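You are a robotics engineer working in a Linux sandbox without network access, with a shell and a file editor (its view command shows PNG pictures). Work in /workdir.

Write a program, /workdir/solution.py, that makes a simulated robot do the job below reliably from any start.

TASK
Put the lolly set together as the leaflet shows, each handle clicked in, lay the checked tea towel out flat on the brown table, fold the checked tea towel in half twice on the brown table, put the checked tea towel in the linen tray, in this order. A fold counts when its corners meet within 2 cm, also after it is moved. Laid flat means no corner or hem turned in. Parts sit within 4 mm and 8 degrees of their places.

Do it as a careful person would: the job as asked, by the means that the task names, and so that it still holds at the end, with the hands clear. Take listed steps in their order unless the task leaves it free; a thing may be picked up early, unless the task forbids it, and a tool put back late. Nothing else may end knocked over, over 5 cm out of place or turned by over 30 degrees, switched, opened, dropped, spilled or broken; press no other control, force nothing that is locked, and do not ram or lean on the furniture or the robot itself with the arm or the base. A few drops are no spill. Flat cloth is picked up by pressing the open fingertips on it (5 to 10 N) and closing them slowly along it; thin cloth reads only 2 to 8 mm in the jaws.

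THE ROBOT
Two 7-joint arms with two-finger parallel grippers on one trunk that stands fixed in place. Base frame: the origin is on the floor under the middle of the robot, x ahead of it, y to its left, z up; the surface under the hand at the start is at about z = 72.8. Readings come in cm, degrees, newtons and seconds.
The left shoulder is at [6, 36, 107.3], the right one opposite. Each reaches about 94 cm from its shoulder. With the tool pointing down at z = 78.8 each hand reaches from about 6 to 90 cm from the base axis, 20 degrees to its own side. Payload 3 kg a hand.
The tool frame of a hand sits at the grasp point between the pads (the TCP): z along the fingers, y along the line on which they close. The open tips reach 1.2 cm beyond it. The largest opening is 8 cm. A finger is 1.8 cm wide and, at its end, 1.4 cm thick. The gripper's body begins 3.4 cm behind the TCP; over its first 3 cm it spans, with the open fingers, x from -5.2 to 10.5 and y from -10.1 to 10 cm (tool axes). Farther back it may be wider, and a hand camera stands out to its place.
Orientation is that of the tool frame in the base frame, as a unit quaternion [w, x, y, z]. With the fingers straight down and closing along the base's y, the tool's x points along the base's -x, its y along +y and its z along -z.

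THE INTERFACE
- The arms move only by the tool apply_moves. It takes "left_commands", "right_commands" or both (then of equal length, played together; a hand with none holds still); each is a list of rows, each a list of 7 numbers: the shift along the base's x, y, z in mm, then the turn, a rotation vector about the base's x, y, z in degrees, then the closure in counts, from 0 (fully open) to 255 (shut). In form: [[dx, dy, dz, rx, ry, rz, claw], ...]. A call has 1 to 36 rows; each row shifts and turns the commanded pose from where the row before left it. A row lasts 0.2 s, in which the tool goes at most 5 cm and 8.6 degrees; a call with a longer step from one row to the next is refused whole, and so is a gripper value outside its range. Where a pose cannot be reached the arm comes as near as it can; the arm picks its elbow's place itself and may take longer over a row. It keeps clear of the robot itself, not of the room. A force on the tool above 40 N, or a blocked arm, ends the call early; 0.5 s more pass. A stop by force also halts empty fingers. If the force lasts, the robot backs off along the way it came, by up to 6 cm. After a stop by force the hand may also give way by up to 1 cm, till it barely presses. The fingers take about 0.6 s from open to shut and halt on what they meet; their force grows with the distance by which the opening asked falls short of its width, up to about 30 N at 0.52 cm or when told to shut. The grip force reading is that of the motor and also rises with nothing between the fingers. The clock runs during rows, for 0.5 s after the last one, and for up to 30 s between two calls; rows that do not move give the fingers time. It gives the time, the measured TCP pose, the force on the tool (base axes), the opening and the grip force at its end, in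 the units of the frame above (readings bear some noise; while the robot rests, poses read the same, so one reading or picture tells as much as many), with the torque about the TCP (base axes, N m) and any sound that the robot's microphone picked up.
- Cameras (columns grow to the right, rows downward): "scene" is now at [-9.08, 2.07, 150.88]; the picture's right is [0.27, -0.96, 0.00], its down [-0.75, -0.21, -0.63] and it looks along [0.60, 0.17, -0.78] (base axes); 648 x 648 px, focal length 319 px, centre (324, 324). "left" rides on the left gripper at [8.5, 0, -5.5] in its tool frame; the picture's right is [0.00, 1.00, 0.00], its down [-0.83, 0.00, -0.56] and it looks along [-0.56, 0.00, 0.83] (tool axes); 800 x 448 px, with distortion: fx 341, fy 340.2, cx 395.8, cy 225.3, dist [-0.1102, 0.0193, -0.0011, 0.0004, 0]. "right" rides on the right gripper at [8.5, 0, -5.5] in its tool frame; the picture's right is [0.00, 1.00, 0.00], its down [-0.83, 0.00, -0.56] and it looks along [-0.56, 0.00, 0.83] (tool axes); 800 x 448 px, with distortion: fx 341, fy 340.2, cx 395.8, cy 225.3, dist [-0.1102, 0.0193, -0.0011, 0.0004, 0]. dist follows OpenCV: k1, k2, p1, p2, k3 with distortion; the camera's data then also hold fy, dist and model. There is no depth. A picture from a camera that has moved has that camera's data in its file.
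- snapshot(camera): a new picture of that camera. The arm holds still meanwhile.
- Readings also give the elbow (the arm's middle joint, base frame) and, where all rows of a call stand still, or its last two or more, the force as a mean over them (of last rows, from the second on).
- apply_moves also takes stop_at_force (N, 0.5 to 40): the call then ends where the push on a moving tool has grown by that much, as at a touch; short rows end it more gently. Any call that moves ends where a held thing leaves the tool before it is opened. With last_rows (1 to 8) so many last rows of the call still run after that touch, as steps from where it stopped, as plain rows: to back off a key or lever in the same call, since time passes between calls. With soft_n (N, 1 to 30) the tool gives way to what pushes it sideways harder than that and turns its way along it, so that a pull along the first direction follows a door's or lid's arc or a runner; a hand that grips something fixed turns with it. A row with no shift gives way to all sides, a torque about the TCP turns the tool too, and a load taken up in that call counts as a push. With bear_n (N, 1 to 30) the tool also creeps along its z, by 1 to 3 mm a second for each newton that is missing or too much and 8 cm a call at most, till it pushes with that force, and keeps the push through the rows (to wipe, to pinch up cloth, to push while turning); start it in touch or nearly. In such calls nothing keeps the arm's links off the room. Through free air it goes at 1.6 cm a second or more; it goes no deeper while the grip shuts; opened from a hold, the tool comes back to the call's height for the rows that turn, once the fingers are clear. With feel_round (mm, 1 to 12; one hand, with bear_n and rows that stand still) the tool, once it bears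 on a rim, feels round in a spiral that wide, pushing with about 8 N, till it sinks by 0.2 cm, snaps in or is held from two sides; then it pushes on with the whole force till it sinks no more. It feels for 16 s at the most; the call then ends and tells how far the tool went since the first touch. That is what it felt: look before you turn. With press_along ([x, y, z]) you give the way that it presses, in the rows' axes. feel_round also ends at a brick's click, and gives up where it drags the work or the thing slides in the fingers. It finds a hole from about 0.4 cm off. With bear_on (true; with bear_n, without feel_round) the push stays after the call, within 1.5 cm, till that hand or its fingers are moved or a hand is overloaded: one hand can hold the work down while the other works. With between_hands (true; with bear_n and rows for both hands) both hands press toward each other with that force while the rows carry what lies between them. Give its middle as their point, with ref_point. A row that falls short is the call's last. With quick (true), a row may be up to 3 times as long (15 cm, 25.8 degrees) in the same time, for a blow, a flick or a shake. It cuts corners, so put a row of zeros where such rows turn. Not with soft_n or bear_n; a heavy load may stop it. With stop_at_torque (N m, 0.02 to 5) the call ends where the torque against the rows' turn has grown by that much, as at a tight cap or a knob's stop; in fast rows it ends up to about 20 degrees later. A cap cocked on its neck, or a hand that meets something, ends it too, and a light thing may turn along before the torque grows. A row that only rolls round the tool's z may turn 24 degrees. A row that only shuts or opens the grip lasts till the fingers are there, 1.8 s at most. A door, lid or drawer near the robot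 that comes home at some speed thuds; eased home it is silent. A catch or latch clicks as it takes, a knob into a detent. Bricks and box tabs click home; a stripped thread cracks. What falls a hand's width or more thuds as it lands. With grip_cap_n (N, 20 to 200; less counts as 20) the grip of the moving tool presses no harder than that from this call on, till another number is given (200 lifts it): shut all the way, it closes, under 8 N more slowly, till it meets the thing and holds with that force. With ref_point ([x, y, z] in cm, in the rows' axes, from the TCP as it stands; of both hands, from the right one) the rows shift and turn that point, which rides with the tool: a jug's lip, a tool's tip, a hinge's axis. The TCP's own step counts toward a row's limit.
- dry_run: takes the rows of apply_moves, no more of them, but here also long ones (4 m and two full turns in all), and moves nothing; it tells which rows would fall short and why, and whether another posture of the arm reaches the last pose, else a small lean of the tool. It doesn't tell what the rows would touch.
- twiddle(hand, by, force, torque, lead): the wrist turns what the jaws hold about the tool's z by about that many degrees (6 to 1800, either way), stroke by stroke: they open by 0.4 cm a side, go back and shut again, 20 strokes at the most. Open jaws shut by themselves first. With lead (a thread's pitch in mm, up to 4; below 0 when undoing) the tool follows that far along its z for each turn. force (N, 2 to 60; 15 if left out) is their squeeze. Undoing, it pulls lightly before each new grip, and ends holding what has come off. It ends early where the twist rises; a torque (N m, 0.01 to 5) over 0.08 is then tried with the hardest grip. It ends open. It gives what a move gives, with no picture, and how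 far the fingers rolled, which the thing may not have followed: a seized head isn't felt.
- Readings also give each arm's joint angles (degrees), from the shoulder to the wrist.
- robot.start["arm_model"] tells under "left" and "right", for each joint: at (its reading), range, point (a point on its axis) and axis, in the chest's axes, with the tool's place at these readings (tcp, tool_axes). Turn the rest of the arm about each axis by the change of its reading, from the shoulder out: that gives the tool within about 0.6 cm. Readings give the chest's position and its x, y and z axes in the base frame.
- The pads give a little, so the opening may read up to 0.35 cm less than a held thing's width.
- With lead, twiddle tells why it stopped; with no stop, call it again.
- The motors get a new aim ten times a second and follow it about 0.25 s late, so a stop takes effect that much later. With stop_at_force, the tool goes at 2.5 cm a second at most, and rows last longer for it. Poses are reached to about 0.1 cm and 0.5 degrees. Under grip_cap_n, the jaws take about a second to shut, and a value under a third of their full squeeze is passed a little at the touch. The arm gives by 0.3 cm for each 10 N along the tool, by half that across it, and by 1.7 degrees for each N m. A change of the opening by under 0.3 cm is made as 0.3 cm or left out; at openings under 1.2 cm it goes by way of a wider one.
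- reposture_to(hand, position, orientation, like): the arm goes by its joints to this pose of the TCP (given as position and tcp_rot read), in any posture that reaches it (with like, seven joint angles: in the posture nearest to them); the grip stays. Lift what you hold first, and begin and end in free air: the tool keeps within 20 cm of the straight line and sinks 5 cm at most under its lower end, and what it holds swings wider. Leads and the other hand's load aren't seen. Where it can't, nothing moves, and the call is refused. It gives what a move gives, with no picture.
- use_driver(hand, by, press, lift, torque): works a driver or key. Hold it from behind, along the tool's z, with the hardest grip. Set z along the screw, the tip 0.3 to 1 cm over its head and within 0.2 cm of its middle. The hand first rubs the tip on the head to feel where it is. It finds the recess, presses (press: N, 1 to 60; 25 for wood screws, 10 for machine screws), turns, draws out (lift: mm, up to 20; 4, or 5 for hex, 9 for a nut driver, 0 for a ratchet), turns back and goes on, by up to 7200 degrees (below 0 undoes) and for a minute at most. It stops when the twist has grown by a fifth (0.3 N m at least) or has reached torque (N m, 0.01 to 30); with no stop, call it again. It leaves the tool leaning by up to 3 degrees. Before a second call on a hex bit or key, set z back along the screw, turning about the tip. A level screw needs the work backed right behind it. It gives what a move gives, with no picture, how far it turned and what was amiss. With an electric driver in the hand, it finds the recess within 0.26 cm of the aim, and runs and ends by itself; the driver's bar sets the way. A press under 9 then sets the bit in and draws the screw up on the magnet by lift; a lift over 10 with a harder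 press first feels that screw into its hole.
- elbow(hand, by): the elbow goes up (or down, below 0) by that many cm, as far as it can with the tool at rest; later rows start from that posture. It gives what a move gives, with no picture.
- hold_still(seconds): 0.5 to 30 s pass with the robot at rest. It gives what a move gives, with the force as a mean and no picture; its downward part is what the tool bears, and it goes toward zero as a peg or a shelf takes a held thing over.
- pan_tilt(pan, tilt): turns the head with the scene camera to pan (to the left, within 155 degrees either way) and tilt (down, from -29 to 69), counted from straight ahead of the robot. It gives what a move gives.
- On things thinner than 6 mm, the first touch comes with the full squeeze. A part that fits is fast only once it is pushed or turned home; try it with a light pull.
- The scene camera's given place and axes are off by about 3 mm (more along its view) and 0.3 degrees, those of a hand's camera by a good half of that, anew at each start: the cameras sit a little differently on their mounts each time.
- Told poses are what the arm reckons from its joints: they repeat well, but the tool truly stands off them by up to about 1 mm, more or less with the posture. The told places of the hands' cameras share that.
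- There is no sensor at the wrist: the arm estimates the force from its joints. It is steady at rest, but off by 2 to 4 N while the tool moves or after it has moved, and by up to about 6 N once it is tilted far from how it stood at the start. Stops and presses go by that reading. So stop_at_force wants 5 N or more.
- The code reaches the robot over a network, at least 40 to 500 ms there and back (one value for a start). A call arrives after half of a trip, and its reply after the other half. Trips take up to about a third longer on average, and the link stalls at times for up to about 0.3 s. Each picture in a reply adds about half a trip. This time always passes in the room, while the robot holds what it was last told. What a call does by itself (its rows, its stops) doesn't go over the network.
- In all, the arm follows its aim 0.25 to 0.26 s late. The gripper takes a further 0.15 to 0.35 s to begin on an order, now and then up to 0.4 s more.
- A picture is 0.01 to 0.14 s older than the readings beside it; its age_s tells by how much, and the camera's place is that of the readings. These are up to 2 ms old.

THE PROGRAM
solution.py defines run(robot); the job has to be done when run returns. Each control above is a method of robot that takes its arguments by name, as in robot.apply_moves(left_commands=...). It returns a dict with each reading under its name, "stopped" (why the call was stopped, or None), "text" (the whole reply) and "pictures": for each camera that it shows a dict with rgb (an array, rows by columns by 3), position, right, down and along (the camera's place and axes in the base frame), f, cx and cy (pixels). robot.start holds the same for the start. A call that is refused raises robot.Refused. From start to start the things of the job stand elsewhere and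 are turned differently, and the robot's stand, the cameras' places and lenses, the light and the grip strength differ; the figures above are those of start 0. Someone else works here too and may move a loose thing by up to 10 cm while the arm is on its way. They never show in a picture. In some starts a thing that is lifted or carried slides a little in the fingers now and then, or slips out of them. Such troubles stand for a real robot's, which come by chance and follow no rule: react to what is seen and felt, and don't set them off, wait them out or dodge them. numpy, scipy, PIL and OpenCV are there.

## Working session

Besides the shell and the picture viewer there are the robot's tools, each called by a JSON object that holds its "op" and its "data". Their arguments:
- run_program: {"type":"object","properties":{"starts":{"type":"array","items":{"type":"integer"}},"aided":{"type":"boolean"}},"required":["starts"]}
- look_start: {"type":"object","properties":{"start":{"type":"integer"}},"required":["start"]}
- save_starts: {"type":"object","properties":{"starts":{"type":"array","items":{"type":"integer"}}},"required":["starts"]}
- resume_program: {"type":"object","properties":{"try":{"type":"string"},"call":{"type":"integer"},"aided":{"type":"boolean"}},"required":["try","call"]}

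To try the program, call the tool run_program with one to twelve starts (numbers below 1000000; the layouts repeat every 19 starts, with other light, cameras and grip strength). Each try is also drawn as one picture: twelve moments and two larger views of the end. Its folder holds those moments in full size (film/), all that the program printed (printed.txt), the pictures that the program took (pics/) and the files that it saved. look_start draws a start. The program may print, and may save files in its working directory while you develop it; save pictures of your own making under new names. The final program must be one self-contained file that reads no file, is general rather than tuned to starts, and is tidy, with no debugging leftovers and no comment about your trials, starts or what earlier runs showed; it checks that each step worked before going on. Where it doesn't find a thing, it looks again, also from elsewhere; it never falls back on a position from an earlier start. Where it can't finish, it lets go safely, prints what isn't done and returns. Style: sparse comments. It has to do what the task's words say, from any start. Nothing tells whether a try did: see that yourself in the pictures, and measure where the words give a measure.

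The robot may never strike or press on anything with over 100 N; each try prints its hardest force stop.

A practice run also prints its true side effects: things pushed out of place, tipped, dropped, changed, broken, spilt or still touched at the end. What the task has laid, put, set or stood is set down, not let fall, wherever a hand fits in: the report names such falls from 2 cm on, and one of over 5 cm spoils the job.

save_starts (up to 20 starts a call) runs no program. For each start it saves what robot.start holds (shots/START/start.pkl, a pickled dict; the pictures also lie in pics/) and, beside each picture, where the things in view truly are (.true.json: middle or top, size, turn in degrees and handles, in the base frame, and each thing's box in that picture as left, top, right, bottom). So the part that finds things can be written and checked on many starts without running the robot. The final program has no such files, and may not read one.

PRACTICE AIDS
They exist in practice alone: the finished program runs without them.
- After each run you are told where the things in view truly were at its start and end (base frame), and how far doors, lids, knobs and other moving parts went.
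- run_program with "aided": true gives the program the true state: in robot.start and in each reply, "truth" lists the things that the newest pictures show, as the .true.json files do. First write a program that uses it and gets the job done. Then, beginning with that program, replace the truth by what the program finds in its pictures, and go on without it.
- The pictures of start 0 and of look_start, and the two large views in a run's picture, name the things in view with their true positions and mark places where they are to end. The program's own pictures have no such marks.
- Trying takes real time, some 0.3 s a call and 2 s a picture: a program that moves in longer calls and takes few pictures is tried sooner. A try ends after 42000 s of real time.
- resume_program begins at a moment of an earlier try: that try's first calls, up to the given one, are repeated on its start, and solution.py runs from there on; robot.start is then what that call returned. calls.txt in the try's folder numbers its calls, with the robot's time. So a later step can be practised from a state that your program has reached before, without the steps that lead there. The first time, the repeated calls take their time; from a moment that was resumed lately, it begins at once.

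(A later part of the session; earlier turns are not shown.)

```bash
cd /workdir && for s in 12 13 14 15; do echo "== $s"; sed -n '/ASSEMBLED/,$p' runs/099_start$s/log.txt | grep -E "SHEET|IRON|pinned|HUNG|WIPE|wiped|FLIP|measured|hem|TROUBLE|FOLD1|FOLD2|PACKET|TRAY|END|below|let go|shut|down|inside|at rim" | cut -c1-215; done
```

```text
== 12
[408 996s 1628r] SHEET 0.96 51.1 35.8 lacks [0.63 0.92 1.   0.93] sides [51.52 33.54 48.53 35.84] at [-2.17  0.47] 0 | -21.0,-23.3,0.6 13.6,-25.8,0.1 15.5,25.8,0.1 -19.3,25.3,0.1 0.96 tcp
[408 996s 1630r] IRON [2.36] [12, 0]
[415 1015s 1655r]    pinned [-2.2  1.5  3.7] [ 0.5 -1.2  4.5] None
[417 1023s 1679r] HUNG -25.8,-25.4,-23.5 -13.3,-25.1,0.1 -12.0,25.9,0.1 -19.6,23.7,-24.4 0.34 tcp
[417 1023s 1679r]    pinned [-0.1  1.9  5.3] [ 3.3 -2.7  8.1] None
[422 1038s 1702r] SHEET 0.99 51.2 36.5 lacks [0.18 0.47 0.75 1.12] sides [49.71 35.2  51.78 35.96] at [-2.36 -0.27] 1 | -19.1,-26.6,0.2 16.4,-25.7,0.1 15.7,25.2,0.1 -19.9,24.7,0.1 1.0 tcp
[428 1054s 1712r] measured 15.4,25.2 16.4,-25.4 -18.9,-27.0 -20.1,25.1 sides [50.68 35.4  52.19 35.51] lacks [0.11 0.12 0.29 0.66] | -19.1,-26.6,0.2 16.4,-25.7,0.1 15.7,25.2,0.1 -19.9,24.7,0.1 1.0 tcp
[450 1142s 1876r] measured -13.1,15.6 20.6,5.4 13.8,-19.0 -20.7,-8.7 sides [35.2  25.34 36.04 25.51] lacks [-0.76 -0.67  0.55  0.21] | -20.6,-8.6,0.2 13.5,-18.8,0.1 14.5,-18.3,0.1 -20.0,-8.0,0.2 0.51 tcp
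[450 1142s 1876r] FOLD1 -20.6,-8.6,0.2 13.5,-18.8,0.1 14.5,-18.3,0.1 -20.0,-8.0,0.2 03:0.9(0.6,0.6,0.0) 12:1.1(0.9,0.6,0.0) [5.96, 6.0]
[453 1148s 1880r] below [-13.62  15.48 -20.72  -8.64] | -20.6,-8.6,0.2 13.5,-18.8,0.1 14.5,-18.3,0.1 -20.0,-8.0,0.2 03:0.9(0.6,0.6,0.0) 12:1.1(0.9,0.6,0.0) [0.0, 0.0]
[461 1169s 1920r] at rim -25.9,-8.9,-0.6 9.3,-11.3,0.1 10.1,-10.5,0.1 -25.3,-8.1,-0.8 03:1.0(0.6,0.8,-0.2) 12:1.1(0.8,0.8,0.0) [0.0, 0.0]
[470 1193s 1949r] shut -25.6,-8.3,3.2 8.8,-11.1,0.1 9.6,-10.3,0.1 -25.1,-7.6,2.4 03:1.2(0.5,0.7,-0.8) 12:1.1(0.8,0.7,0.0) [0.28, 0.32]
[479 1218s 2025r] below [-20.16  15.05 -20.06 -10.98] | -10.4,-9.1,13.2 -18.8,-11.1,0.3 -19.8,-10.0,0.3 -10.0,-8.4,12.4 03:1.2(0.4,0.8,-0.8) 12:1.4(-1.0,1.1,0.0) [0.28, 0.28]
[482 1223s 2041r] below [-19.9   14.87 -19.83 -11.13] | -15.8,-10.7,7.2 -18.9,-11.1,0.3 -19.9,-10.0,0.3 -15.5,-10.0,6.4 max 8.0 [0.28, 0.28]
[484 1226s 2051r] down -17.5,-11.0,4.3 -19.3,-11.0,0.3 -20.3,-9.9,0.4 -17.2,-10.2,3.5 max 4.9 [0.28, 0.28]
[486 1234s 2066r] let go -17.5,-11.0,4.3 -19.3,-11.0,0.3 -20.3,-9.9,0.4 -17.2,-10.2,3.5 max 4.9 [3.96, 3.96]
[488 1234s 2067r] PACKET [18.53 19.26] 26.3 | -19.0,-11.0,0.4 -19.3,-11.0,0.2 -20.3,-9.9,0.2 -19.1,-10.6,0.4 max 1.7 [3.96, 3.96]
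[491 1237s 2070r] below [-19.89  14.92 -20.24 -11.11] | -19.0,-11.0,0.4 -19.3,-11.0,0.2 -20.3,-9.9,0.2 -19.1,-10.6,0.4 max 1.7 [0.0, 0.0]
[499 1257s 2128r] at rim -24.9,-8.8,0.4 -25.2,-8.8,0.2 -26.1,-7.7,0.2 -24.9,-8.3,0.4 max 1.7 [0.0, 0.0]
[501 1262s 2135r] FOLD2 -24.9,-8.8,0.4 -25.2,-8.8,0.2 -26.1,-7.7,0.2 -24.9,-8.3,0.4 max 1.7 [0.0, 0.0]
[519 1316s 2187r] TROUBLE a hand did not get to its goal -25.2,-8.8,2.0 -25.3,-8.6,1.6 -25.6,-7.4,2.4 -25.0,-8.2,1.6 0.26 tcp
[524 1327s 2236r] TRAY -39.4,55.3,33.7 -39.8,58.3,29.3 -41.0,56.4,33.3 -39.3,55.1,32.4 max 5.3 [0.42, 0.0]
[534 1353s 2286r] END -22.9,51.0,-8.3 -17.8,63.1,0.1 -18.4,57.4,-8.8 -22.7,52.5,-8.7 max 15.6 [3.18, 0.0]
== 13
[340 735s 1204r] TROUBLE a corner of the towel is not where it should be 8.1,-32.5,-0.0 -6.8,-20.3,0.1 11.2,23.0,-0.0 5.0,17.3,-0.0 0.34 tcp [ 11.4 -29.4   7. ]
[401 902s 1590r] SHEET 0.97 51.6 35.6 lacks [0.68 0.   0.89 0.53] sides [51.64 34.67 49.71 34.35] at [0.65 1.55] 1 | -16.6,-24.6,0.7 18.2,-24.9,-0.0 16.4,26.8,-0.0 -18.0,25.0,0.5 0.97 tcp
[401 902s 1590r] IRON [1.93] [0, 0]
[408 921s 1613r]    pinned [-0.8 -0.5  4.4] [-3.5 -0.9  5.1] None
[410 929s 1633r] HUNG -23.0,-24.5,-4.1 -9.4,-26.8,-0.0 -10.0,24.7,-0.0 -23.4,22.9,-5.4 0.4 tcp
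[410 929s 1633r]    pinned [ 3.1 -1.7  6.2] [1.3 1.6 4.8] None
[415 943s 1656r] SHEET 1.00 51.3 36.4 lacks [0.48 0.   0.63 0.46] sides [50.74 35.38 51.   35.99] at [ 0.95 -0.2 ] 0 | -16.2,-26.5,0.5 19.1,-26.5,-0.0 18.7,24.5,-0.0 -16.9,25.0,0.1 1.0 tcp
[421 959s 1667r] measured 18.8,24.3 19.0,-26.2 -16.5,-26.4 -16.9,25.0 sides [50.51 35.55 51.37 35.65] lacks [ 0.14 -3.88  0.03  0.08] | -16.2,-26.5,0.5 19.1,-26.5,-0.0 18.7,24.5,-0.0 -16.9,25.0,0.1 1.0 tcp
[444 1045s 1806r] measured 26.4,2.7 -3.4,-14.9 -17.6,6.6 12.6,26.6 sides [34.62 25.75 36.27 27.55] lacks [-0.43  0.43  0.09  0.93] | -17.7,6.5,0.2 12.2,26.0,-0.0 15.0,23.4,-0.0 -16.0,5.8,0.4 0.53 tcp
[444 1045s 1806r] FOLD1 -17.7,6.5,0.2 12.2,26.0,-0.0 15.0,23.4,-0.0 -16.0,5.8,0.4 03:1.8(1.6,-0.7,0.2) 12:3.8(2.7,-2.6,0.0) [6.03, 6.03]
[447 1049s 1810r] below [-17.89   6.49  -3.97 -15.03] | -17.7,6.5,0.2 12.2,26.0,-0.0 15.0,23.4,-0.0 -16.0,5.8,0.4 03:1.8(1.6,-0.7,0.2) 12:3.8(2.7,-2.6,0.0) [0.0, 0.0]
[455 1071s 1876r] at rim -24.0,5.3,-0.6 11.5,6.4,-0.0 12.5,2.9,-0.0 -23.1,3.8,0.1 03:1.9(0.9,-1.5,0.7) 12:3.7(1.0,-3.5,0.0) [0.0, 0.0]
[464 1092s 1903r] shut -23.5,4.6,3.1 10.6,6.6,-0.0 11.7,3.1,-0.0 -22.8,3.1,2.5 03:1.7(0.6,-1.5,-0.6) 12:3.7(1.1,-3.5,0.0) [0.34, 0.34]
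[473 1115s 1981r] below [-17.92   5.18 -16.49 -21.83] | -8.1,4.7,13.4 -17.6,4.8,-0.0 -18.1,1.6,-0.0 -7.7,3.2,12.6 03:1.7(0.5,-1.5,-0.8) 12:3.2(-0.4,-3.2,0.0) [0.26, 0.34]
[476 1119s 1996r] below [-18.11   5.   -16.15 -22.03] | -13.8,4.6,7.5 -17.6,4.8,-0.0 -18.1,1.6,-0.0 -13.3,3.2,6.7 max 9.1 [0.26, 0.34]
[478 1122s 2006r] down -15.9,4.3,4.6 -18.1,4.7,-0.0 -18.3,1.5,-0.0 -15.3,2.9,3.8 max 5.9 [0.29, 0.34]
[480 1129s 2018r] let go -15.9,4.3,4.6 -18.1,4.7,-0.0 -18.3,1.5,-0.0 -15.3,2.9,3.8 max 5.9 [4.03, 3.95]
[482 1129s 2020r] PACKET [18.85 18.89] 27.6 | -18.5,4.6,0.1 -18.1,4.7,-0.0 -18.3,1.5,-0.0 -16.6,3.3,0.7 max 3.2 [4.03, 3.95]
[485 1131s 2022r] below [-18.57   4.95 -16.2  -22.11] | -18.5,4.6,0.1 -18.1,4.7,-0.0 -18.3,1.5,-0.0 -16.6,3.3,0.7 max 3.2 [0.0, 0.0]
[493 1149s 2069r] at rim -23.7,5.4,-0.4 -23.2,5.3,-0.7 -23.7,2.3,-0.6 -22.0,3.9,0.9 max 3.1 [0.0, 0.0]
[495 1154s 2075r] FOLD2 -23.7,5.4,-0.4 -23.2,5.3,-0.7 -23.7,2.3,-0.6 -22.0,3.9,0.9 max 3.1 [0.0, 0.0]
[514 1206s 2133r] shut -23.4,4.6,3.2 -23.0,4.8,2.6 -24.5,1.8,-0.0 -22.2,3.5,1.9 max 4.4 [0.34, 0.86]
[521 1223s 2184r] inside 7.2,28.6,18.9 7.5,28.8,18.3 11.9,9.4,0.6 8.6,27.8,17.5 max 26.9 [0.34, 0.62]
[524 1229s 2210r] down -2.4,25.1,4.9 -2.3,25.2,4.2 11.2,10.9,0.6 -1.4,24.2,3.3 max 20.1 [0.34, 0.68]
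[526 1236s 2227r] let go -2.4,25.1,4.9 -2.3,25.2,4.2 11.2,10.9,0.6 -1.4,24.2,3.3 max 20.1 [4.03, 3.98]
[528 1236s 2228r] PACKET [16.57 17.76] 27.8 | -4.4,24.5,0.9 -4.2,24.4,0.6 11.2,10.9,0.6 -2.2,23.9,1.2 max 20.7 [4.03, 3.98]
[529 1236s 2229r] TROUBLE the second fold is askew -4.4,24.5,0.9 -4.2,24.4,0.6 11.2,10.9,0.6 -2.2,23.9,1.2 0.25 tcp
[531 1242s 2232r] TRAY -4.4,24.5,0.9 -4.2,24.4,0.6 11.2,10.9,0.6 -2.2,23.9,1.2 max 20.7 [4.03, 3.98]
[542 1269s 2305r] END -7.4,43.5,0.8 -7.3,43.6,0.6 12.2,49.9,0.6 -5.9,45.1,1.2 max 20.7 [3.2, 3.98]
== 14
[433 916s 1544r] SHEET 1.00 52.0 36.4 lacks [0.6  0.99 0.52 0.28] sides [52.16 35.03 49.94 35.6 ] at [-1.79  1.07] 0 | -20.2,-23.2,1.0 14.6,-24.4,0.0 15.8,27.1,0.0 -19.5,26.8,0.0 0.97 tcp
[433 916s 1544r] IRON [2.53] [12, 0]
[440 935s 1566r]    pinned [-0.8 -0.1  3.3] [-0.7 -3.5  7.2] None
[442 942s 1584r] HUNG -22.7,-24.9,-25.0 -12.5,-24.9,0.0 -13.3,25.7,0.0 -23.2,24.9,-25.5 0.31 tcp
[442 942s 1584r]    pinned [2.1 0.  5.2] [ 1.9 -2.6  8.7] None
[447 956s 1606r] SHEET 1.02 51.5 37.3 lacks [0.34 0.72 0.88 0.82] sides [50.99 36.41 51.66 36.04] at [-2.13 -0.3 ] 0 | -19.6,-25.8,0.4 16.0,-24.6,0.0 15.5,25.7,0.0 -20.0,25.5,0.0 0.99 tcp
[453 971s 1615r] measured 15.5,25.7 15.9,-24.5 -19.5,-26.2 -20.0,25.9 sides [50.16 35.41 52.13 35.5 ] lacks [0.14 0.12 0.34 0.5 ] | -19.6,-25.8,0.4 16.0,-24.6,0.0 15.5,25.7,0.0 -20.0,25.5,0.0 0.99 tcp
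[475 1041s 1732r] measured -6.9,22.0 23.3,4.4 12.1,-18.9 -20.6,-1.9 sides [34.95 25.87 36.88 27.57] lacks [ 0.41 -0.58  0.2   1.26] | -19.3,1.5,0.5 11.5,-16.5,0.2 12.0,-18.9,0.0 -19.5,-2.4,0.0 0.54 tcp
[475 1041s 1732r] FOLD1 -19.3,1.5,0.5 11.5,-16.5,0.2 12.0,-18.9,0.0 -19.5,-2.4,0.0 03:3.8(-0.2,-3.8,-0.5) 12:2.5(0.5,-2.5,-0.2) [5.95, 5.98]
[478 1046s 1736r] below [ -6.98  22.11 -21.03  -1.57] | -19.3,1.5,0.5 11.5,-16.5,0.2 12.0,-18.9,0.0 -19.5,-2.4,0.0 03:3.8(-0.2,-3.8,-0.5) 12:2.5(0.5,-2.5,-0.2) [0.0, 0.0]
[486 1066s 1776r] at rim -25.3,-3.9,-0.3 10.0,-4.3,0.2 11.7,-6.1,0.0 -23.6,-7.3,0.0 03:3.8(1.7,-3.4,0.3) 12:2.5(1.7,-1.8,-0.2) [0.0, 0.0]
[495 1087s 1801r] shut -25.7,-3.7,1.6 9.6,-4.0,0.2 11.3,-5.8,0.0 -23.9,-6.7,1.5 03:3.5(1.8,-3.0,-0.1) 12:2.5(1.7,-1.8,-0.2) [0.27, 0.18]
[504 1111s 1895r] below [-19.6  21.8 -21.   -5.4] | 0.4,20.0,0.9 -22.3,6.5,0.0 -21.1,-5.1,0.0 -8.9,-6.8,11.7 [0.27, 0.18]
[507 1115s 1908r] below [-19.2   21.9  -21.22  -5.41] | -1.8,20.9,2.9 -22.3,6.5,0.0 -21.2,-5.2,0.0 -16.0,-5.3,5.6 23:7.7(5.2,-0.2,5.6) [0.27, 0.18]
[509 1117s 1915r] down -3.9,21.4,3.2 -22.4,6.4,0.0 -21.2,-5.2,0.0 -18.2,-5.3,2.8 23:4.2(3.1,-0.1,2.8) [0.27, 0.18]
[511 1124s 1927r] let go -3.9,21.4,3.2 -22.4,6.4,0.0 -21.2,-5.2,0.0 -18.2,-5.3,2.8 23:4.2(3.1,-0.1,2.8) [3.96, 3.96]
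[513 1124s 1929r] PACKET [23.67 18.99] 27.7 | -3.8,21.5,3.2 -22.4,6.4,0.0 -21.2,-5.2,0.0 -19.2,-5.5,0.1 23:2.0(2.0,-0.3,0.1) [3.96, 3.96]
[514 1124s 1929r] TROUBLE the second fold is askew -3.8,21.5,3.2 -22.4,6.4,0.0 -21.2,-5.2,0.0 -19.2,-5.5,0.1 0.28 tcp
[516 1129s 1932r] TRAY -3.8,21.5,3.2 -22.4,6.4,0.0 -21.2,-5.2,0.0 -19.2,-5.5,0.1 23:2.0(2.0,-0.3,0.1) [3.96, 3.96]
[517 1129s 1933r] END -3.8,21.5,3.2 -22.4,6.4,0.0 -21.2,-5.2,0.0 -19.2,-5.5,0.1 23:2.0(2.0,-0.3,0.1) [3.96, 3.96]
== 15
[391 929s 1474r] SHEET 0.95 52.1 35.5 lacks [ 0.51  0.7  -0.66  0.21] sides [52.44 34.24 47.64 33.94] at [-2.2   1.67] 2 | -19.5,-24.7,0.7 13.9,-24.1,0.1 12.0,27.5,0.1 -20.5,25.0,0.1 0.92 tcp
[391 929s 1475r] IRON [1.88] [0, 0]
[398 948s 1499r]    pinned [-1.6 -0.1  3.8] [-2.2 -0.4  4.8] None
[401 957s 1523r] HUNG -27.6,-22.7,-26.1 -18.4,-23.7,0.1 -12.9,26.6,0.1 -21.1,27.6,-26.5 0.28 tcp
[401 957s 1523r]    pinned [-0.3 -0.2  4.2] [2.3 0.1 8.1] None
[406 972s 1547r] SHEET 1.02 51.7 37.5 lacks [-0.05  0.23  0.62  0.66] sides [49.63 36.33 51.91 36.76] at [-2.92 -0.26] 0 | -20.5,-26.2,0.1 15.0,-25.4,0.1 14.8,24.7,0.1 -20.7,25.2,0.1 0.99 tcp
[412 988s 1557r] measured 15.1,24.2 15.3,-24.9 -20.5,-26.3 -20.9,25.4 sides [49.1  35.81 51.67 36.  ] lacks [-0.07 -0.    0.43  0.56] | -20.5,-26.2,0.1 15.0,-25.4,0.1 14.8,24.7,0.1 -20.7,25.2,0.1 0.99 tcp
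[412 988s 1558r] IRON [1.88] [0, 0]
[419 1009s 1582r]    pinned [-2.3  1.   3.6] [-1.7 -0.7  5.3] None
[422 1018s 1605r] HUNG -27.2,-23.1,-25.9 -18.1,-24.1,0.1 -12.6,27.6,0.1 -21.0,27.2,-26.5 0.28 tcp
[422 1018s 1605r]    pinned [-0.7 -2.3  3.4] [ 0.9 -0.3  4. ] None
[427 1034s 1629r] SHEET 1.04 52.2 36.8 lacks [0.62 0.44 0.48 0.68] sides [52.03 36.4  51.57 36.38] at [-2.5   0.37] 0 | -20.3,-25.8,0.1 15.3,-25.5,0.1 14.6,25.7,0.1 -20.5,25.3,0.1 1.0 tcp
[433 1049s 1639r] measured 15.1,25.9 15.4,-25.6 -20.6,-25.6 -20.6,25.6 sides [51.53 35.96 51.29 35.64] lacks [0.52 0.11 0.33 0.36] | -20.3,-25.8,0.1 15.3,-25.5,0.1 14.6,25.7,0.1 -20.5,25.3,0.1 1.0 tcp
[456 1134s 1787r] measured -15.1,12.9 19.2,0.2 10.6,-24.2 -24.0,-10.7 sides [36.6  25.89 37.15 25.18] lacks [ 0.63 -0.39  1.14  1.3 ] | -23.9,-8.5,0.1 8.5,-23.3,0.2 11.5,-22.8,0.1 -22.1,-11.6,0.1 0.52 tcp
[456 1134s 1787r] FOLD1 -23.9,-8.5,0.1 8.5,-23.3,0.2 11.5,-22.8,0.1 -22.1,-11.6,0.1 03:3.6(1.8,-3.1,0.0) 12:3.1(3.1,0.6,-0.1) [6.05, 6.04]
[459 1140s 1791r] below [-14.63  12.85 -24.6  -10.74] | -23.9,-8.5,0.1 8.5,-23.3,0.2 11.5,-22.8,0.1 -22.1,-11.6,0.1 03:3.6(1.8,-3.1,0.0) 12:3.1(3.1,0.6,-0.1) [0.0, 0.0]
[467 1160s 1830r] at rim -28.0,-13.4,-1.2 6.8,-18.5,0.1 9.6,-17.1,0.1 -25.8,-15.8,0.1 03:3.5(2.2,-2.5,1.3) 12:3.1(2.8,1.4,0.0) [0.0, 0.0]
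[476 1184s 1877r] shut -27.8,-11.8,3.0 6.0,-18.5,0.1 9.0,-16.9,0.1 -26.5,-15.6,-0.0 03:5.0(1.4,-3.8,-3.0) 12:3.4(3.0,1.6,0.0) [0.31, 0.19]
[485 1209s 1955r] TROUBLE a corner of the towel is not where it should be -12.5,-13.4,13.2 -23.0,-14.6,0.7 -27.4,-0.2,-2.2 -4.9,14.3,1.7 0.37 tcp
[491 1229s 2010r] TRAY 13.4,-13.4,0.1 5.0,-18.8,0.1 -5.9,-3.8,0.1 2.2,7.6,0.7 [5.98, 5.99]
[492 1229s 2011r] END 13.4,-13.4,0.1 5.0,-18.8,0.1 -5.9,-3.8,0.1 2.2,7.6,0.7 [5.98, 5.99]
```

```bash
cd /workdir && for s in 3 5 9 10 11 6 0; do echo "== $s"; sed -n '/ASSEMBLED/,$p' runs/099_start$s/log.txt | grep -E "SHEET|IRON|pinned|HUNG|WIPE|wiped|FLIP|measured|hem|TROUBLE|FOLD1|FOLD2|PACKET|TRAY|END|felt|Trace|Error|stops" | cut -c1-190 | head -24; done
```

```text
== 3
[309 678s 836r] felt 0.73 1.0 [35.94  3.88 72.32]
[399 951s 1749r] SHEET 0.95 51.4 35.7 lacks [0.43 0.63 0.29 0.47] sides [51.62 33.73 48.34 35.4 ] at [-2.6  -0.19] 1 | 14.9,25.9,-0.0 -20.5,24.5,0.1 -21.2,-23.7,1.1 13.4,-25.9,0.1 0.96 tcp
[399 951s 1749r] IRON [2.28] [12, 0]
[406 970s 1773r]    pinned [-0.4 -0.3  4.4] [2.3 1.6 4.6] None
[408 978s 1795r] HUNG -14.8,24.7,-0.0 -27.0,23.6,-24.3 -21.9,-26.9,-24.9 -12.1,-26.5,0.2 0.33 tcp
[408 978s 1795r]    pinned [1.1 0.4 4.2] [2.1 0.4 4.6] None
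[413 988s 1807r] SHEET 0.35 51.3 12.6 lacks [0.34 0.48 0.   0.  ] sides [51.21 12.58 50.46 11.88] at [-18.15  -1.42] 3 | -13.7,24.7,0.2 -26.1,22.9,-23.3 -21.8,-27.2,-23.1 -10.0,-26.6,0.1 0.3
[414 988s 1808r] TROUBLE the towel has not opened out -13.7,24.7,0.2 -26.1,22.9,-23.3 -21.8,-27.2,-23.1 -10.0,-26.6,0.1 0.39 tcp
[470 1142s 2165r] SHEET 0.95 51.4 35.6 lacks [ 0.53  0.25 -0.31  1.26] sides [52.25 33.63 48.71 34.74] at [-2.37 -0.35] 2 | 15.6,24.9,0.2 -19.1,24.5,-0.0 -20.7,-24.2,0.5 13.3,-26.6,0.6 0.95 
[470 1142s 2166r] IRON [2.27] [0, 0]
[477 1161s 2192r]    pinned [-1.3  0.   4.9] [0.4 0.9 5.2] None
[479 1169s 2224r] HUNG -15.1,24.4,0.1 -25.4,22.5,-23.8 -23.3,-25.6,-24.1 -11.6,-26.2,0.7 0.37 tcp
[479 1169s 2224r]    pinned [1.8 0.2 3.4] [5.  0.2 4.3] None
[485 1180s 2238r] SHEET 0.35 50.6 13.0 lacks [0.57 0.18 0.   0.  ] sides [50.83 12.7  49.98 11.52] at [-18.24  -1.38] 4 | -13.8,24.3,0.1 -24.6,23.5,-23.1 -21.8,-26.9,-23.0 -10.0,-26.0,0.5 0.
[486 1180s 2239r] TROUBLE the towel has not opened out -13.8,24.3,0.1 -24.6,23.5,-23.1 -21.8,-26.9,-23.0 -10.0,-26.0,0.5 0.37 tcp
== 5
[355 726s 964r] felt 0.57 0.87 [29.55 -2.89 72.8 ]
[414 878s 1477r] SHEET 0.92 51.1 36.2 lacks [ 0.73  0.62 -1.19  0.25] sides [51.54 31.48 46.83 35.8 ] at [-3.57 -0.3 ] 0 | 13.7,25.2,0.9 -21.0,23.9,0.3 -20.9,-24.4,0.1 11.3,-25.8,0.0 0.91 tc
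[414 878s 1478r] IRON [2.34] [0, 12]
[421 895s 1500r]    pinned [ 0.2 -2.8  3.9] [-1.  -1.4  7.2] None
[423 902s 1523r] HUNG -16.1,24.8,1.0 -26.1,21.5,-14.0 -25.2,-18.6,-18.7 -11.8,-25.8,0.1 0.38 tcp
[423 902s 1523r]    pinned [ 3.2 -1.6  5.2] [ 2.3 -1.7  6.7] None
[428 911s 1538r] SHEET 0.49 50.8 18.0 lacks [0.71 0.59 0.   0.  ] sides [51.01 17.4  49.9  17.14] at [-15.49  -0.62] 3 | -9.0,25.2,0.8 -24.6,24.1,-17.8 -23.4,-26.6,-17.6 -5.4,-25.3,0.0 0.52 
[429 911s 1539r] TROUBLE the towel has not opened out -9.0,25.2,0.8 -24.6,24.1,-17.8 -23.4,-26.6,-17.6 -5.4,-25.3,0.0 0.52 tcp
[486 1053s 1831r] SHEET 0.91 49.1 35.8 lacks [ 1.05  1.65 -0.26 -0.11] sides [48.83 33.58 47.88 34.99] at [-3.67 -0.3 ] 2 | 10.6,22.4,-0.1 -19.6,25.4,-0.1 -20.8,-24.0,-0.1 11.7,-23.0,-0.1 0.
[486 1053s 1832r] IRON [2.33] [0, 12]
[493 1070s 1881r]    pinned [ 0.  -0.4  3.1] [-2.2 -1.6  7.9] None
[495 1078s 1901r] HUNG -18.9,23.6,-0.1 -24.5,20.5,-22.8 -22.0,-26.9,-17.3 -13.6,-23.2,-0.1 0.31 tcp
[495 1078s 1901r]    pinned [ 2.6 -4.5  5.2] [2.4 1.9 5.8] None
[500 1087s 1914r] SHEET 0.33 49.0 12.5 lacks [0.62 1.42 0.   0.  ] sides [49.12 12.22 48.22 11.39] at [-18.26  -0.66] 3 | -16.8,23.5,-0.1 -25.2,25.1,-22.4 -22.1,-25.0,-23.0 -12.2,-22.6,-0.1 
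[501 1087s 1914r] TROUBLE the towel has not opened out -16.8,23.5,-0.1 -25.2,25.1,-22.4 -22.1,-25.0,-23.0 -12.2,-22.6,-0.1 0.36 tcp
== 9
[356 876s 1128r] felt 0.8 0.81 [25.55 -0.14 72.22]
[416 1040s 1555r] SHEET 0.90 52.0 33.4 lacks [0.44 0.48 0.12 0.29] sides [52.12 31.64 48.53 32.75] at [-2.36  0.93] 2 | -19.1,-23.7,1.2 11.6,-24.3,0.1 10.9,27.2,0.1 -19.3,25.1,0.1 0.88 tcp
[416 1040s 1556r] IRON [2.89] [0, 12]
[423 1059s 1579r]    pinned [-1.2  0.9  2.4] [-2.3 -1.3  7.1] None
[425 1066s 1599r] HUNG -20.8,-27.3,-10.4 -13.3,-25.6,0.1 -12.8,25.4,0.1 -21.7,22.2,-15.9 0.37 tcp
[425 1066s 1599r]    pinned [2.3 0.5 4.6] [ 1.6 -0.6  7.6] None
[431 1078s 1614r] SHEET 0.35 51.6 12.6 lacks [0.33 0.19 0.   0.  ] sides [51.04 11.61 50.48 12.68] at [-15.7    0.01] 0 | -21.2,-24.3,-21.6 -11.9,-25.6,0.1 -10.9,25.7,0.1 -21.2,25.9,-21.3 0.
[432 1078s 1615r] TROUBLE the towel has not opened out -21.2,-24.3,-21.6 -11.9,-25.6,0.1 -10.9,25.7,0.1 -21.2,25.9,-21.3 0.38 tcp
stops so far: 2, the hardest at 47 N
[463 1168s 1826r] TROUBLE a hand did not get to its goal -28.5,13.3,5.2 -27.0,28.5,31.6 -27.5,-12.9,4.2 -27.2,-26.4,24.7 0.14 tcp [-27.   29.4  31.7] [-27.1 -25.8  25.8]
== 10
[316 676s 846r] felt -0.25 -0.23 [36.65 14.08 72.96]
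[392 898s 1461r] SHEET 0.96 51.9 36.1 lacks [0.6  0.   0.51 0.  ] sides [51.78 35.78 49.46 27.11] at [-0.04 -0.82] 2 | 15.4,-27.4,0.4 -19.1,-24.6,0.6 -17.4,25.5,1.2 16.8,24.4,0.0 0.97 tcp
[392 898s 1463r] IRON [3.3  5.41 3.56] [12, 24]
[399 920s 1489r]    pinned [-0.9 -0.7  6.5] [-1.6 -0.6  3.6] None
[401 928s 1512r] HUNG -12.3,-26.0,0.5 -23.5,-23.4,-6.5 -24.8,23.4,-10.3 -12.0,25.5,0.0 0.37 tcp
[401 928s 1512r]    pinned [1.8 1.2 6.7] [2.3 0.3 4.5] None
[407 942s 1525r] SHEET 0.30 48.0 13.2 lacks [0.   0.29 0.   0.  ] sides [48.31 12.59 36.67 15.2 ] at [-15.4   -1.98] 0 | -9.6,-25.8,0.5 -23.6,-23.4,-6.5 -24.9,23.4,-10.3 -9.7,25.2,0.0 0.41 t
[408 942s 1525r] TROUBLE the towel has not opened out -9.6,-25.8,0.5 -23.6,-23.4,-6.5 -24.9,23.4,-10.3 -9.7,25.2,0.0 0.41 tcp
[464 1107s 1927r] SHEET 0.90 52.0 35.3 lacks [0.56 0.   1.06 0.  ] sides [51.65 35.41 39.35 32.94] at [-1.58 -0.71] 1 | 14.5,-27.1,0.4 -19.9,-24.5,1.0 -19.7,22.6,0.0 13.7,24.7,0.0 0.91 tcp
[464 1107s 1929r] IRON [3.28 5.02 3.56] [12, 24]
[471 1129s 1954r]    pinned [-0.1 -0.5  6.8] [-1.6  0.3  4.3] None
[473 1137s 1976r] HUNG -12.2,-26.0,0.6 -23.5,-24.8,-9.0 -21.8,24.4,-9.8 -12.0,25.4,0.6 0.37 tcp
[473 1137s 1976r]    pinned [2.7 0.  7. ] [1.1 1.1 6.7] None
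[479 1150s 1990r] SHEET 0.29 46.0 13.0 lacks [ 0.   -0.22  0.    0.  ] sides [45.76 12.44 37.45 14.51] at [-15.5   -2.78] 0 | -9.6,-25.9,0.5 -23.7,-24.8,-9.1 -21.9,24.4,-9.9 -9.7,25.2,0.0 0.
[480 1150s 1991r] TROUBLE the towel has not opened out -9.6,-25.9,0.5 -23.7,-24.8,-9.1 -21.9,24.4,-9.9 -9.7,25.2,0.0 0.39 tcp
== 11
[305 612s 1017r] felt 0.35 0.6 [33.45  4.18 73.82]
[360 765s 1465r] SHEET 0.81 46.0 34.9 lacks [ 2.11  0.    0.41 -0.41] sides [43.21 31.62 45.13 33.42] at [-0.96  0.34] 1 | 12.2,15.2,0.1 -18.0,20.7,1.0 -16.4,-22.9,0.6 11.7,-20.9,0.1 0.78 tc
[360 765s 1466r] IRON [2.81] [12, 12]
[367 783s 1496r]    pinned [-1.2 -0.4  5. ] [-3.8 -1.4  4.8] None
[369 789s 1515r] HUNG -12.9,16.2,0.1 -19.3,18.2,-22.3 -20.1,-24.5,-19.6 -4.2,-20.1,0.1 0.34 tcp
[369 789s 1515r]    pinned [ 3.  -1.7  7.2] [-1.7  0.5  6.8] None
[375 800s 1529r] SHEET 0.27 44.2 11.6 lacks [0.58 0.64 0.   0.  ] sides [44.15 11.66 44.15  9.58] at [-14.2   -0.92] 0 | -12.3,15.1,0.1 -19.2,18.1,-22.4 -19.7,-22.6,-23.3 -7.4,-22.3,0.1 0.32
[376 800s 1530r] TROUBLE the towel has not opened out -12.3,15.1,0.1 -19.2,18.1,-22.4 -19.7,-22.6,-23.3 -7.4,-22.3,0.1 0.32 tcp
[397 849s 1580r] TROUBLE no corner of the towel can be taken -15.1,20.9,-70.0 -9.9,15.5,-71.3 -13.6,-21.6,-72.2 -14.3,-18.0,-72.7 0.28 tcp
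== 6
[354 706s 907r] felt 0.54 1.14 [32.6   5.54 73.49]
[428 913s 1535r] SHEET 0.83 51.4 34.8 lacks [0.69 1.46 0.11 1.44] sides [52.29 27.26 46.57 34.58] at [-5.35 -2.05] 8 | -14.8,-24.3,0.4 3.7,-29.3,0.1 14.7,20.7,0.1 -19.3,22.5,0.1 0.82 tcp
[428 913s 1536r] IRON [2.54] [12, 0]
[435 931s 1558r]    pinned [-2.  -0.6  4.2] [0.6 0.4 3.5] None
[437 938s 1581r] HUNG -27.7,-23.5,-26.7 -17.1,-24.8,0.1 -14.4,25.1,0.1 -23.5,26.0,-24.1 0.3 tcp
[437 938s 1581r]    pinned [-1.1  0.4  0. ] [-2.4  0.1 -0.3] stopped in row 35 (left hand): the force on the tool passed its limit at 72 N (the readings are from after the stop); the command
[443 948s 1592r] SHEET 0.00 4.8 0.6 lacks [0. 0. 0. 0.] sides [4.77 0.25 4.7  0.  ] at [-27.42 -50.77] 2 | -36.7,-50.3,-71.4 -31.2,-17.4,-72.9 -18.1,-33.4,-72.9 -25.1,-64.7,-70.7 0.36 tcp
[444 948s 1592r] TROUBLE the towel has not opened out -36.7,-50.3,-71.4 -31.2,-17.4,-72.9 -18.1,-33.4,-72.9 -25.1,-64.7,-70.7 0.36 tcp
[447 950s 1594r] TROUBLE no corner of the towel can be taken -36.7,-50.3,-71.4 -31.2,-17.4,-72.9 -18.1,-33.4,-72.9 -25.1,-64.7,-70.7 0.36 tcp
== 0
```

```bash
cd /workdir && ls runs/099_start3; for s in 3 5 9 10 11 6 15; do echo "== $s"; grep -n -i -E "stop|limit" runs/099_start$s/calls.txt | tail -4 | cut -c1-200; done; sed -n 405,416p runs/099_start3/calls.txt; cat runs/099_start3/printed.txt | tail -5; tail -5 runs/099_start0/log.txt | cut -c1-250
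```

```text
calls.txt
film
film.png
log.txt
notes.pkl
pics
printed.txt
room23.pkl
room281.pkl
room296.pkl
room298.pkl
solution.py
== 3
== 5
== 9
== 10
== 11
== 6
== 15
405 968.7 s apply_moves
406 970.0 s apply_moves
407 977.8 s apply_moves
408 978.1 s snapshot
409 980.0 s apply_moves
410 981.7 s apply_moves
411 986.4 s apply_moves
412 987.7 s pan_tilt
413 988.0 s snapshot
414 988.5 s snapshot
415 990.0 s pan_tilt
416 990.3 s snapshot
Not done: the towel does not come to lie flat
[390 728s 942r]   lean 3 0.51
[390 728s 943r] room 11.88
[392 734s 946r] ASSEMBLED
[394 736s 947r] tray shares [0.94 0.94]
[394 736s 947r] tray [52.93 66.27 72.86] 19.3 [(None, -72.0)]
```

```bash
cd /workdir && cat src/18_room.py
```

```text
class Room:
    """What stands where, and moves of the arms that keep clear of it."""

    def __init__(self, rig):
        self.rig = rig
        self.table = self.rim = self.tray = self.leaflet = self.stand = self.block = None
        self.loose, self.seated, self.carried = [], {}, {}
        self.heap, self.felt = np.zeros((0, 3)), False

    @property
    def z(self):
        return TABLE_HEIGHT if self.table is None else self.table.pose[2, 3]

    def things(self, but=None):
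        fixed = [self.tray, self.leaflet, self.stand, self.block]
        return [t for t in fixed + self.loose + list(self.seated.values()) if t is not None and t is not but]

    def obstacles(self, but=None):
        return np.vstack([np.zeros((1, 3))] + [t.skin for t in self.things(but)])

    def hand_room(self, parts, points):
        return min(clearance(parts, points), *(p.lowest - self.z for p in parts))

    def arm_room(self, hand, joints, points):
        balls = self.rig.arms[hand].balls(joints)[0]
        high = points[points[:, 2] > balls[:, 2].min() - ARM_RADIUS - 4]
        return norm(balls[:, None] - high).min(initial=balls[:, 2].min() - self.z) - ARM_RADIUS

    def room_between(self, joints):
        """Distance from each arm to the other arm and hand."""
        balls = {h: self.rig.arms[h].balls(joints[h])[0] for h in HANDS}
        room = norm(balls["left"][:, None] - balls["right"]).min() - 2 * ARM_RADIUS
        for hand in HANDS:
            body = Thing(GRIPPER, self.rig.arms[hand].tool_at(joints[hand]))
            room = min(room, body.distance(balls[OTHER[hand]]).min() - ARM_RADIUS)
        return room

    def solids(self, hand, tool):
        parts = hand_parts(tool, self.rig.asked[hand])
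        if hand in self.carried:
            shape, hold = self.carried[hand]
            parts.append(Thing(shape, tool @ inverse(hold)))
        return parts

    def raised(self, pose, level):
        return shifted(pose, max(0.0, self.z + level - pose[2, 3]) * Z)

    def ways(self, hand, start, goal):
        """Ways from one pose with its joints to another, which rise over what stands between.

        The tool turns as evenly turning joints would turn it. With a part in the hand, the ways that
        keep it low and far from the table's rim come first.
        """
        arm, relief, shares = self.rig.arms[hand], self.relief(), np.linspace(0, 1, 41)
        poses = np.array(arm.path(start[1], goal[1], start[0], goal[0], shares))
        solids = self.solids(hand, np.eye(4))
        cloud = np.unique(skin_of(solids).round(), axis=0) @ poses[:, :3, :3].transpose(0, 2, 1)
        tracks, (a, b), found = [poses[:, :3, 3]], poses[[0, -1], :3, 3], []
        if hand in self.carried:
            for bulge, (early, late) in itertools.product((0, 7, -7, 14, -14, 21, -21), ((0, 1), (0, 0.5), (0.5, 1))):
                s = ramp(shares, early, late)[:, None]
                tracks.append(a + s * (b - a) + bulge * np.sin(np.pi * s) * unit(np.cross(b - a, Z)))
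        for track, spare in itertools.product(tracks, (0, 8, 18)):
            points = track[:, None] + cloud
            lift = (self.z + relief(points) - points[..., 2]).max(1) + spare + 1.5 * (hand not in self.carried) * np.sin(np.pi * shares)
            lift = ndimage.maximum_filter1d(np.maximum(lift, 0), 3)
            track = track + (lift - 50 * np.abs(shares[:, None] - shares)).max(1, keepdims=True) * Z
            load = track + poses[:, :3, :3] @ solids[-1].middle
            risk = load[:, 2] + (0.7 * np.maximum(18 - self.rim_distance(load), 0) if hand in self.carried else 0)
            found.append((risk.max() + risk.mean() + 0.04 * norm(np.diff(load, axis=0)).sum() + 0.1 * spare, track))
        steps = np.clip(np.arange(-4, len(shares) + 4), 0, len(shares) - 1)
        for _, track in sorted(found, key=lambda way: way[0]):
            way = poses[steps]
            way[:, :3, 3] = np.vstack([np.linspace(a, track[0], 5)[:-1], track, np.linspace(track[-1], b, 5)[1:]])
            joints, slack = arm.solve(way, start[1] + shares[steps, None] * (goal[1] - start[1]), 12)
            if slack.min() >= 0:
                yield way, joints

    def mutual_room(self, now, ways):
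        room = 3.0
        for k in range(1, len(next(iter(ways.values()))[0]), 2):
            tools, joints = ({h: ways[h][part][k] if h in ways else now[h][part] for h in HANDS} for part in (0, 1))
            room = min(room, self.room_between(joints))
            if gap(*tools.values())[0] < 40:
                room = clearance(self.solids("left", tools["left"]), skin_of(self.solids("right", tools["right"])), room)
        return room

    def route(self, now, goals):
        """The first ways to the goals on which the arms have room, and that room."""
        points, chosen, least = self.obstacles(), {}, np.inf
        for hand in sorted(goals, key=lambda h: h not in self.carried):
            best = -np.inf, None
            for way in itertools.islice(self.ways(hand, now[hand], goals[hand]), 30):
                rooms = np.array([self.arm_room(hand, joints, points) for joints in way[1]])
                room = min(rooms[:7].min() + max(1.0, 1.5 - rooms[0]), rooms[7:-6].min(), rooms[-6:].min() + 1.0)
                if room > best[0] and len(chosen) + 1 == len(goals):
                    room = min(room, self.mutual_room(now, {**chosen, hand: way}))
                if room > best[0] + 0.2:
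                    best = room, way
                if room > 1.2:
                    break
            if best[1] is None:
                return best
            least, chosen[hand] = min(least, best[0]), best[1]
        return least, chosen

    def travel(self, goals, seeds=None):
        """Takes the hands to their goals, one after the other if need be."""
        rig, best, stops = self.rig, (-np.inf, []), {}
        for hand, goal in goals.items():
            (joints,), (slack,) = rig.arms[hand].solve(goal, (seeds or {}).get(hand))
            if slack < 0:
                raise Failure(f"a goal is out of the {hand} arm's reach")
            if not rig.is_at(hand, goal, 0.2):
                stops[hand] = goal, joints
        homes = {h: (self.home(h), rig.arms[h].solve(self.home(h))[0][0]) for h in stops if h not in self.carried}
        orders = [[stops] if stops else []]
        if len(stops) == 2:
            orders += [[{a: stops[a]}, {b: stops[b]}] for a, b in OTHER.items()]
            orders += [[{b: homes[b]}, {a: stops[a]}, {b: stops[b]}] for a, b in OTHER.items() if b in homes]
        elif homes:
            orders.append([homes, stops])
        for posture, order in itertools.product((rig.joints, lambda h: rig.arms[h].solve(rig.pose(h))[0][0]), orders):
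            now, legs, room = {h: (rig.pose(h), posture(h)) for h in HANDS}, [], np.inf
            for leg in order:
                free, ways = self.route(now, leg)
                now, legs, room = {**now, **leg}, legs + [ways], min(room, free)
            if room > best[0] + 0.3:
                best = room, legs
            if room > 1.0:
                break
        log("travel", list(goals), round(best[0], 1), [list(w) for w in best[1]]) if best[0] < 1.2 or len(best[1]) > 1 else 0  #D
        if best[0] < 0.3:
            raise Failure("there is no clear way for the arms")
        for ways in best[1]:
            [log("    high", h, *(round(f([self.solids(h, t)[-1].middle[2] - self.z for t in ways[h][0]]), 1) for f in (np.mean, np.max))) for h in ways if h in self.carried]  #D
            self.check(rig.swing(ways, 2.5 if set(ways) & set(self.carried) else 4.6), {h: way[0][-1] for h, way in ways.items()})

    def go(self, goals, **options):
        if not all(self.rig.is_at(h, goal, 0.05) for h, goal in goals.items()):
            stopped = self.rig.move_both(goals, **options)
            if not stopped and not all(self.rig.is_at(h, goal, 0.3) for h, goal in goals.items()):
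                stopped = self.rig.move_both(goals)
            self.check(stopped, goals)

    def check(self, stopped, goals):
        if stopped:
            raise Failure(f"a move was stopped: {stopped}")
        if not all(self.rig.is_at(h, goal, 0.6) for h, goal in goals.items()):
            log(self.rig.state["text"])  #D
            raise Failure("a hand did not get to its goal")

    def home(self, hand):
        return down([42, 50 * SIDE[hand], self.z + 48], 0, 20)

    def park(self, hands=HANDS):
        rig = self.rig
        for _ in range(4):
            with contextlib.suppress(Failure):
                return self.travel({h: self.home(h) for h in hands})
            log("PARK escape")  #D
            rig.move_both({h: [shifted(rig.pose(h), 4 * Z + out * unit(self.home(h)[:3, 3] - rig.place(h))) for out in (0, 7)]
                           for h in hands}, speed=1.5)
        raise Failure("the arms do not get clear")

    def vantage(self, hand, target, distance, yaw, lean=-12):
        """The reachable pose nearest to the wished one from which a hand's camera looks at the target."""
        poses, costs = [], []
        for turn, tilt, scale in itertools.product((0, 20, -20, 45, -45), (0, 12, -12, 24, -24, 40), (1, 0.8, 1.2)):
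            tool = down((0, 0, 0), yaw + turn, lean + tilt)
            camera = tool @ self.rig.mounts[hand]
            poses.append(shifted(tool, target - scale * distance * camera[:3, 2] - camera[:3, 3]))
            costs.append(abs(turn) + abs(tilt) + 60 * abs(scale - 1))
        joints, slack = self.rig.arms[hand].solve(poses)
        points = self.obstacles()
        for k in np.argsort(costs + 2 * np.maximum(22 - slack, 0)):
            if slack[k] > 3 and min(self.hand_room(hand_parts(poses[k], OPEN), points),
                                    self.arm_room(hand, joints[k], points),
                                    self.room_between({hand: joints[k], OTHER[hand]: self.rig.joints(OTHER[hand])})) > 2.5:
                return poses[k]
        return None

    def look_at(self, hand, target, distance, yaws, lean=-12):
        pictures = []
        for yaw in yaws:
            pose = self.vantage(hand, target, distance, yaw, lean)
            if pose is not None:
                self.travel({hand: pose})
                pictures.append(self.rig.look(hand))
        return pictures

    def hidden(self, picture):
        """Pixels in which the robot or a thing hides the table."""
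        rig, things = self.rig, hiders(picture, self.things(self.tray))
        arms = np.zeros((picture.height, picture.width), np.uint8)
        for hand in set(HANDS) - {picture.camera}:
            things += hand_parts(rig.pose(hand), rig.opening(hand))
            for ball in [*rig.arms[hand].balls(rig.joints(hand))[0], *rig.arms[hand].housings(rig.joints(hand))]:
                Thing(BALL, frame(ball)).draw(picture, arms)
        return shadow(picture, things, 3) | (arms > 0)

    def towel_site(self, but=()):
        """The best place for the open towel, its long side across."""
        sites = np.array([frame((x, y, 0), rot(Z, turn)) for turn, x, y in
                          itertools.product(range(-9, 10, 3), np.arange(19, 27, 0.5), range(-8, 22))])
        corners = np.array([apply(site, CORNERS) for site in sites])
        points = apply(inverse(self.table.pose), np.vstack([t.skin for t in self.things() if t not in but]))
        points = points[points[:, 2] < 2]
        free = np.array([(np.abs(apply(inverse(site), points)) - CORNERS[0])[:, :2].max(1).min() for site in sites])
        reach = np.max([self.rig.arms[h].span(apply(self.table.pose, corners[:, k])) for k, h in enumerate(HANDS)], 0)
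        lacks = np.maximum([5 - free, 4.5 - corners[..., 0].min(1), (reach - 82) / 2], 0)
        k = np.argmin((lacks ** 2).sum(0) + 0.1 * reach)
        return self.table.pose @ sites[k]

    def rim_site(self, but=()):
        """The place on the table's rim, in front of the robot, behind which there is room for the towel folded once."""
        front = apply(inverse(self.table.pose), 15 * X)[1]
        sites = [self.table.pose @ frame((-1.2, front + left, 0)) for left in range(16)]
        points = skin_of(t for t in self.things() if t not in but)
        lacks = [max(4.5 - Thing(LANE, site).distance(points).min(), 0) for site in sites]
        cramps = [max(29 - self.elbow_room(site), 0) for site in sites]
        return sites[np.argmin(np.square(lacks) + np.square(cramps) + np.arange(16))]

    def elbow_room(self, site):
        return min(self.rig.arms[h].span(apply(site, [-3, 10.5 * SIDE[h], 0])) for h in HANDS)

    def calibrate_cameras(self):
        pictures = {h: [] for h in HANDS}
        for width in (5.0, 1.5):
            self.rig.grip(HANDS, width)
            for hand in HANDS:
                pictures[hand].append(self.rig.look(hand))
        for hand in HANDS:
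            error, share = calibrate_mount(pictures[hand])
            log("mount", error[:3, 3], share)  #D
            if share > 0.4:
                self.rig.mount_errors[hand] = error

    def find_furniture(self):
        for pan, tilt in ((0, 45), (15, 40), (-15, 50)):
            self.rig.turn_head(pan, tilt)
            picture = self.rig.look("scene")
            self.table = self.table or find_table(picture, self.z)
            if self.table:
                self.tray = self.tray or find_tray(picture, self.table)
                self.leaflet = self.leaflet or find_leaflet(picture, self.table)
                self.heap = find_heap(picture, self.table)
            if self.tray and self.leaflet:
                return
        if self.table is None:
            raise Failure("the table was not found")

    def feel_table(self, pictures):
        """Finds the table's height by a touch where the pictures show it bare."""
        plan, rig = Plan(self.table.pose, (0, 48), (-63, 10), 0.5), self.rig
        bare = np.max([plan.lay(p, colour_map(p, "brown")) for p in pictures], 0) > 0.5
        bare &= np.max([plan.lay(p, colour_map(p, c)) for p in pictures for c in ("orange", "green", "blue")], 0) < 0.5
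        taken = plan.points[morph(~bare, cv2.MORPH_OPEN, 1)]
        spots, rim, free = self.free_spots((40, 68), (-60, 10))
        free = np.min([free, cKDTree(taken).query(spots)[0], 2 * rim], 0)
        tools = [down(spots[k] + TIP * Z, yaw) for k in np.argsort(-free)[:12] for yaw in (0, 30, -30, 60, -60, 90)]
        points, rig.asked["right"] = np.vstack([self.obstacles(), taken + 6 * Z]), 1.5
        touch = max((tool for tool, slack in zip(tools, rig.arms["right"].solve([shifted(t, 16 * Z) for t in tools])[1])
                     if slack > 8), key=lambda tool: clearance(hand_parts(tool, 1.5), points), default=tools[0])
        self.travel({"right": shifted(touch, 16 * Z)})
        rig.move("right", shifted(touch, 2.5 * Z), speed=0.5, stop_at_force=8)
        if not rig.probe("right", shifted(touch, -2.5 * Z), 0.2, 6) or not rig.is_at("right", touch, 2.4):
            raise Failure("the table is not where it was seen")
        rise, self.felt = (rig.place("right")[2] - touch[2, 3]) * Z, True
        for thing in [self.table] + self.things():
            thing.pose = shifted(thing.pose, rise)
        self.go({"right": shifted(touch, 16 * Z)})

    def rim_distance(self, points):
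        local = apply(inverse(self.table.pose), points)
        return np.min([local[:, 0], 70 - local[:, 0], 64 - np.abs(local[:, 1])], 0)

    def free_spots(self, xs, ys):
        """Places on the table and the distance of each from its rim and from the nearest thing."""
        spots = Plan(frame(self.z * Z), xs, ys, 2.0).points.reshape(-1, 3)
        taken = cKDTree(np.vstack([self.obstacles(), self.heap])[:, :2])
        return spots, self.rim_distance(spots), taken.query(spots[:, :2])[0]

    def relief(self):
        """A function that tells how high over the table a hand has to keep at given points."""
        plan = Plan(frame(), (0, 140), (-130, 130), 1.0)
        heights = np.full(plan.points.shape[:2], 2.0, np.float32)
        points = np.vstack([self.obstacles() + 2 * Z, self.heap + 1.5 * Z])
        columns, rows = np.clip(plan.cells(points).round().astype(int), 0, (139, 259)).T
        np.maximum.at(heights, (rows, columns), points[:, 2] - self.z)
        heights = cv2.dilate(heights, disc(2))
        return lambda places: sample(heights, plan.cells(places), cv2.INTER_NEAREST)
```

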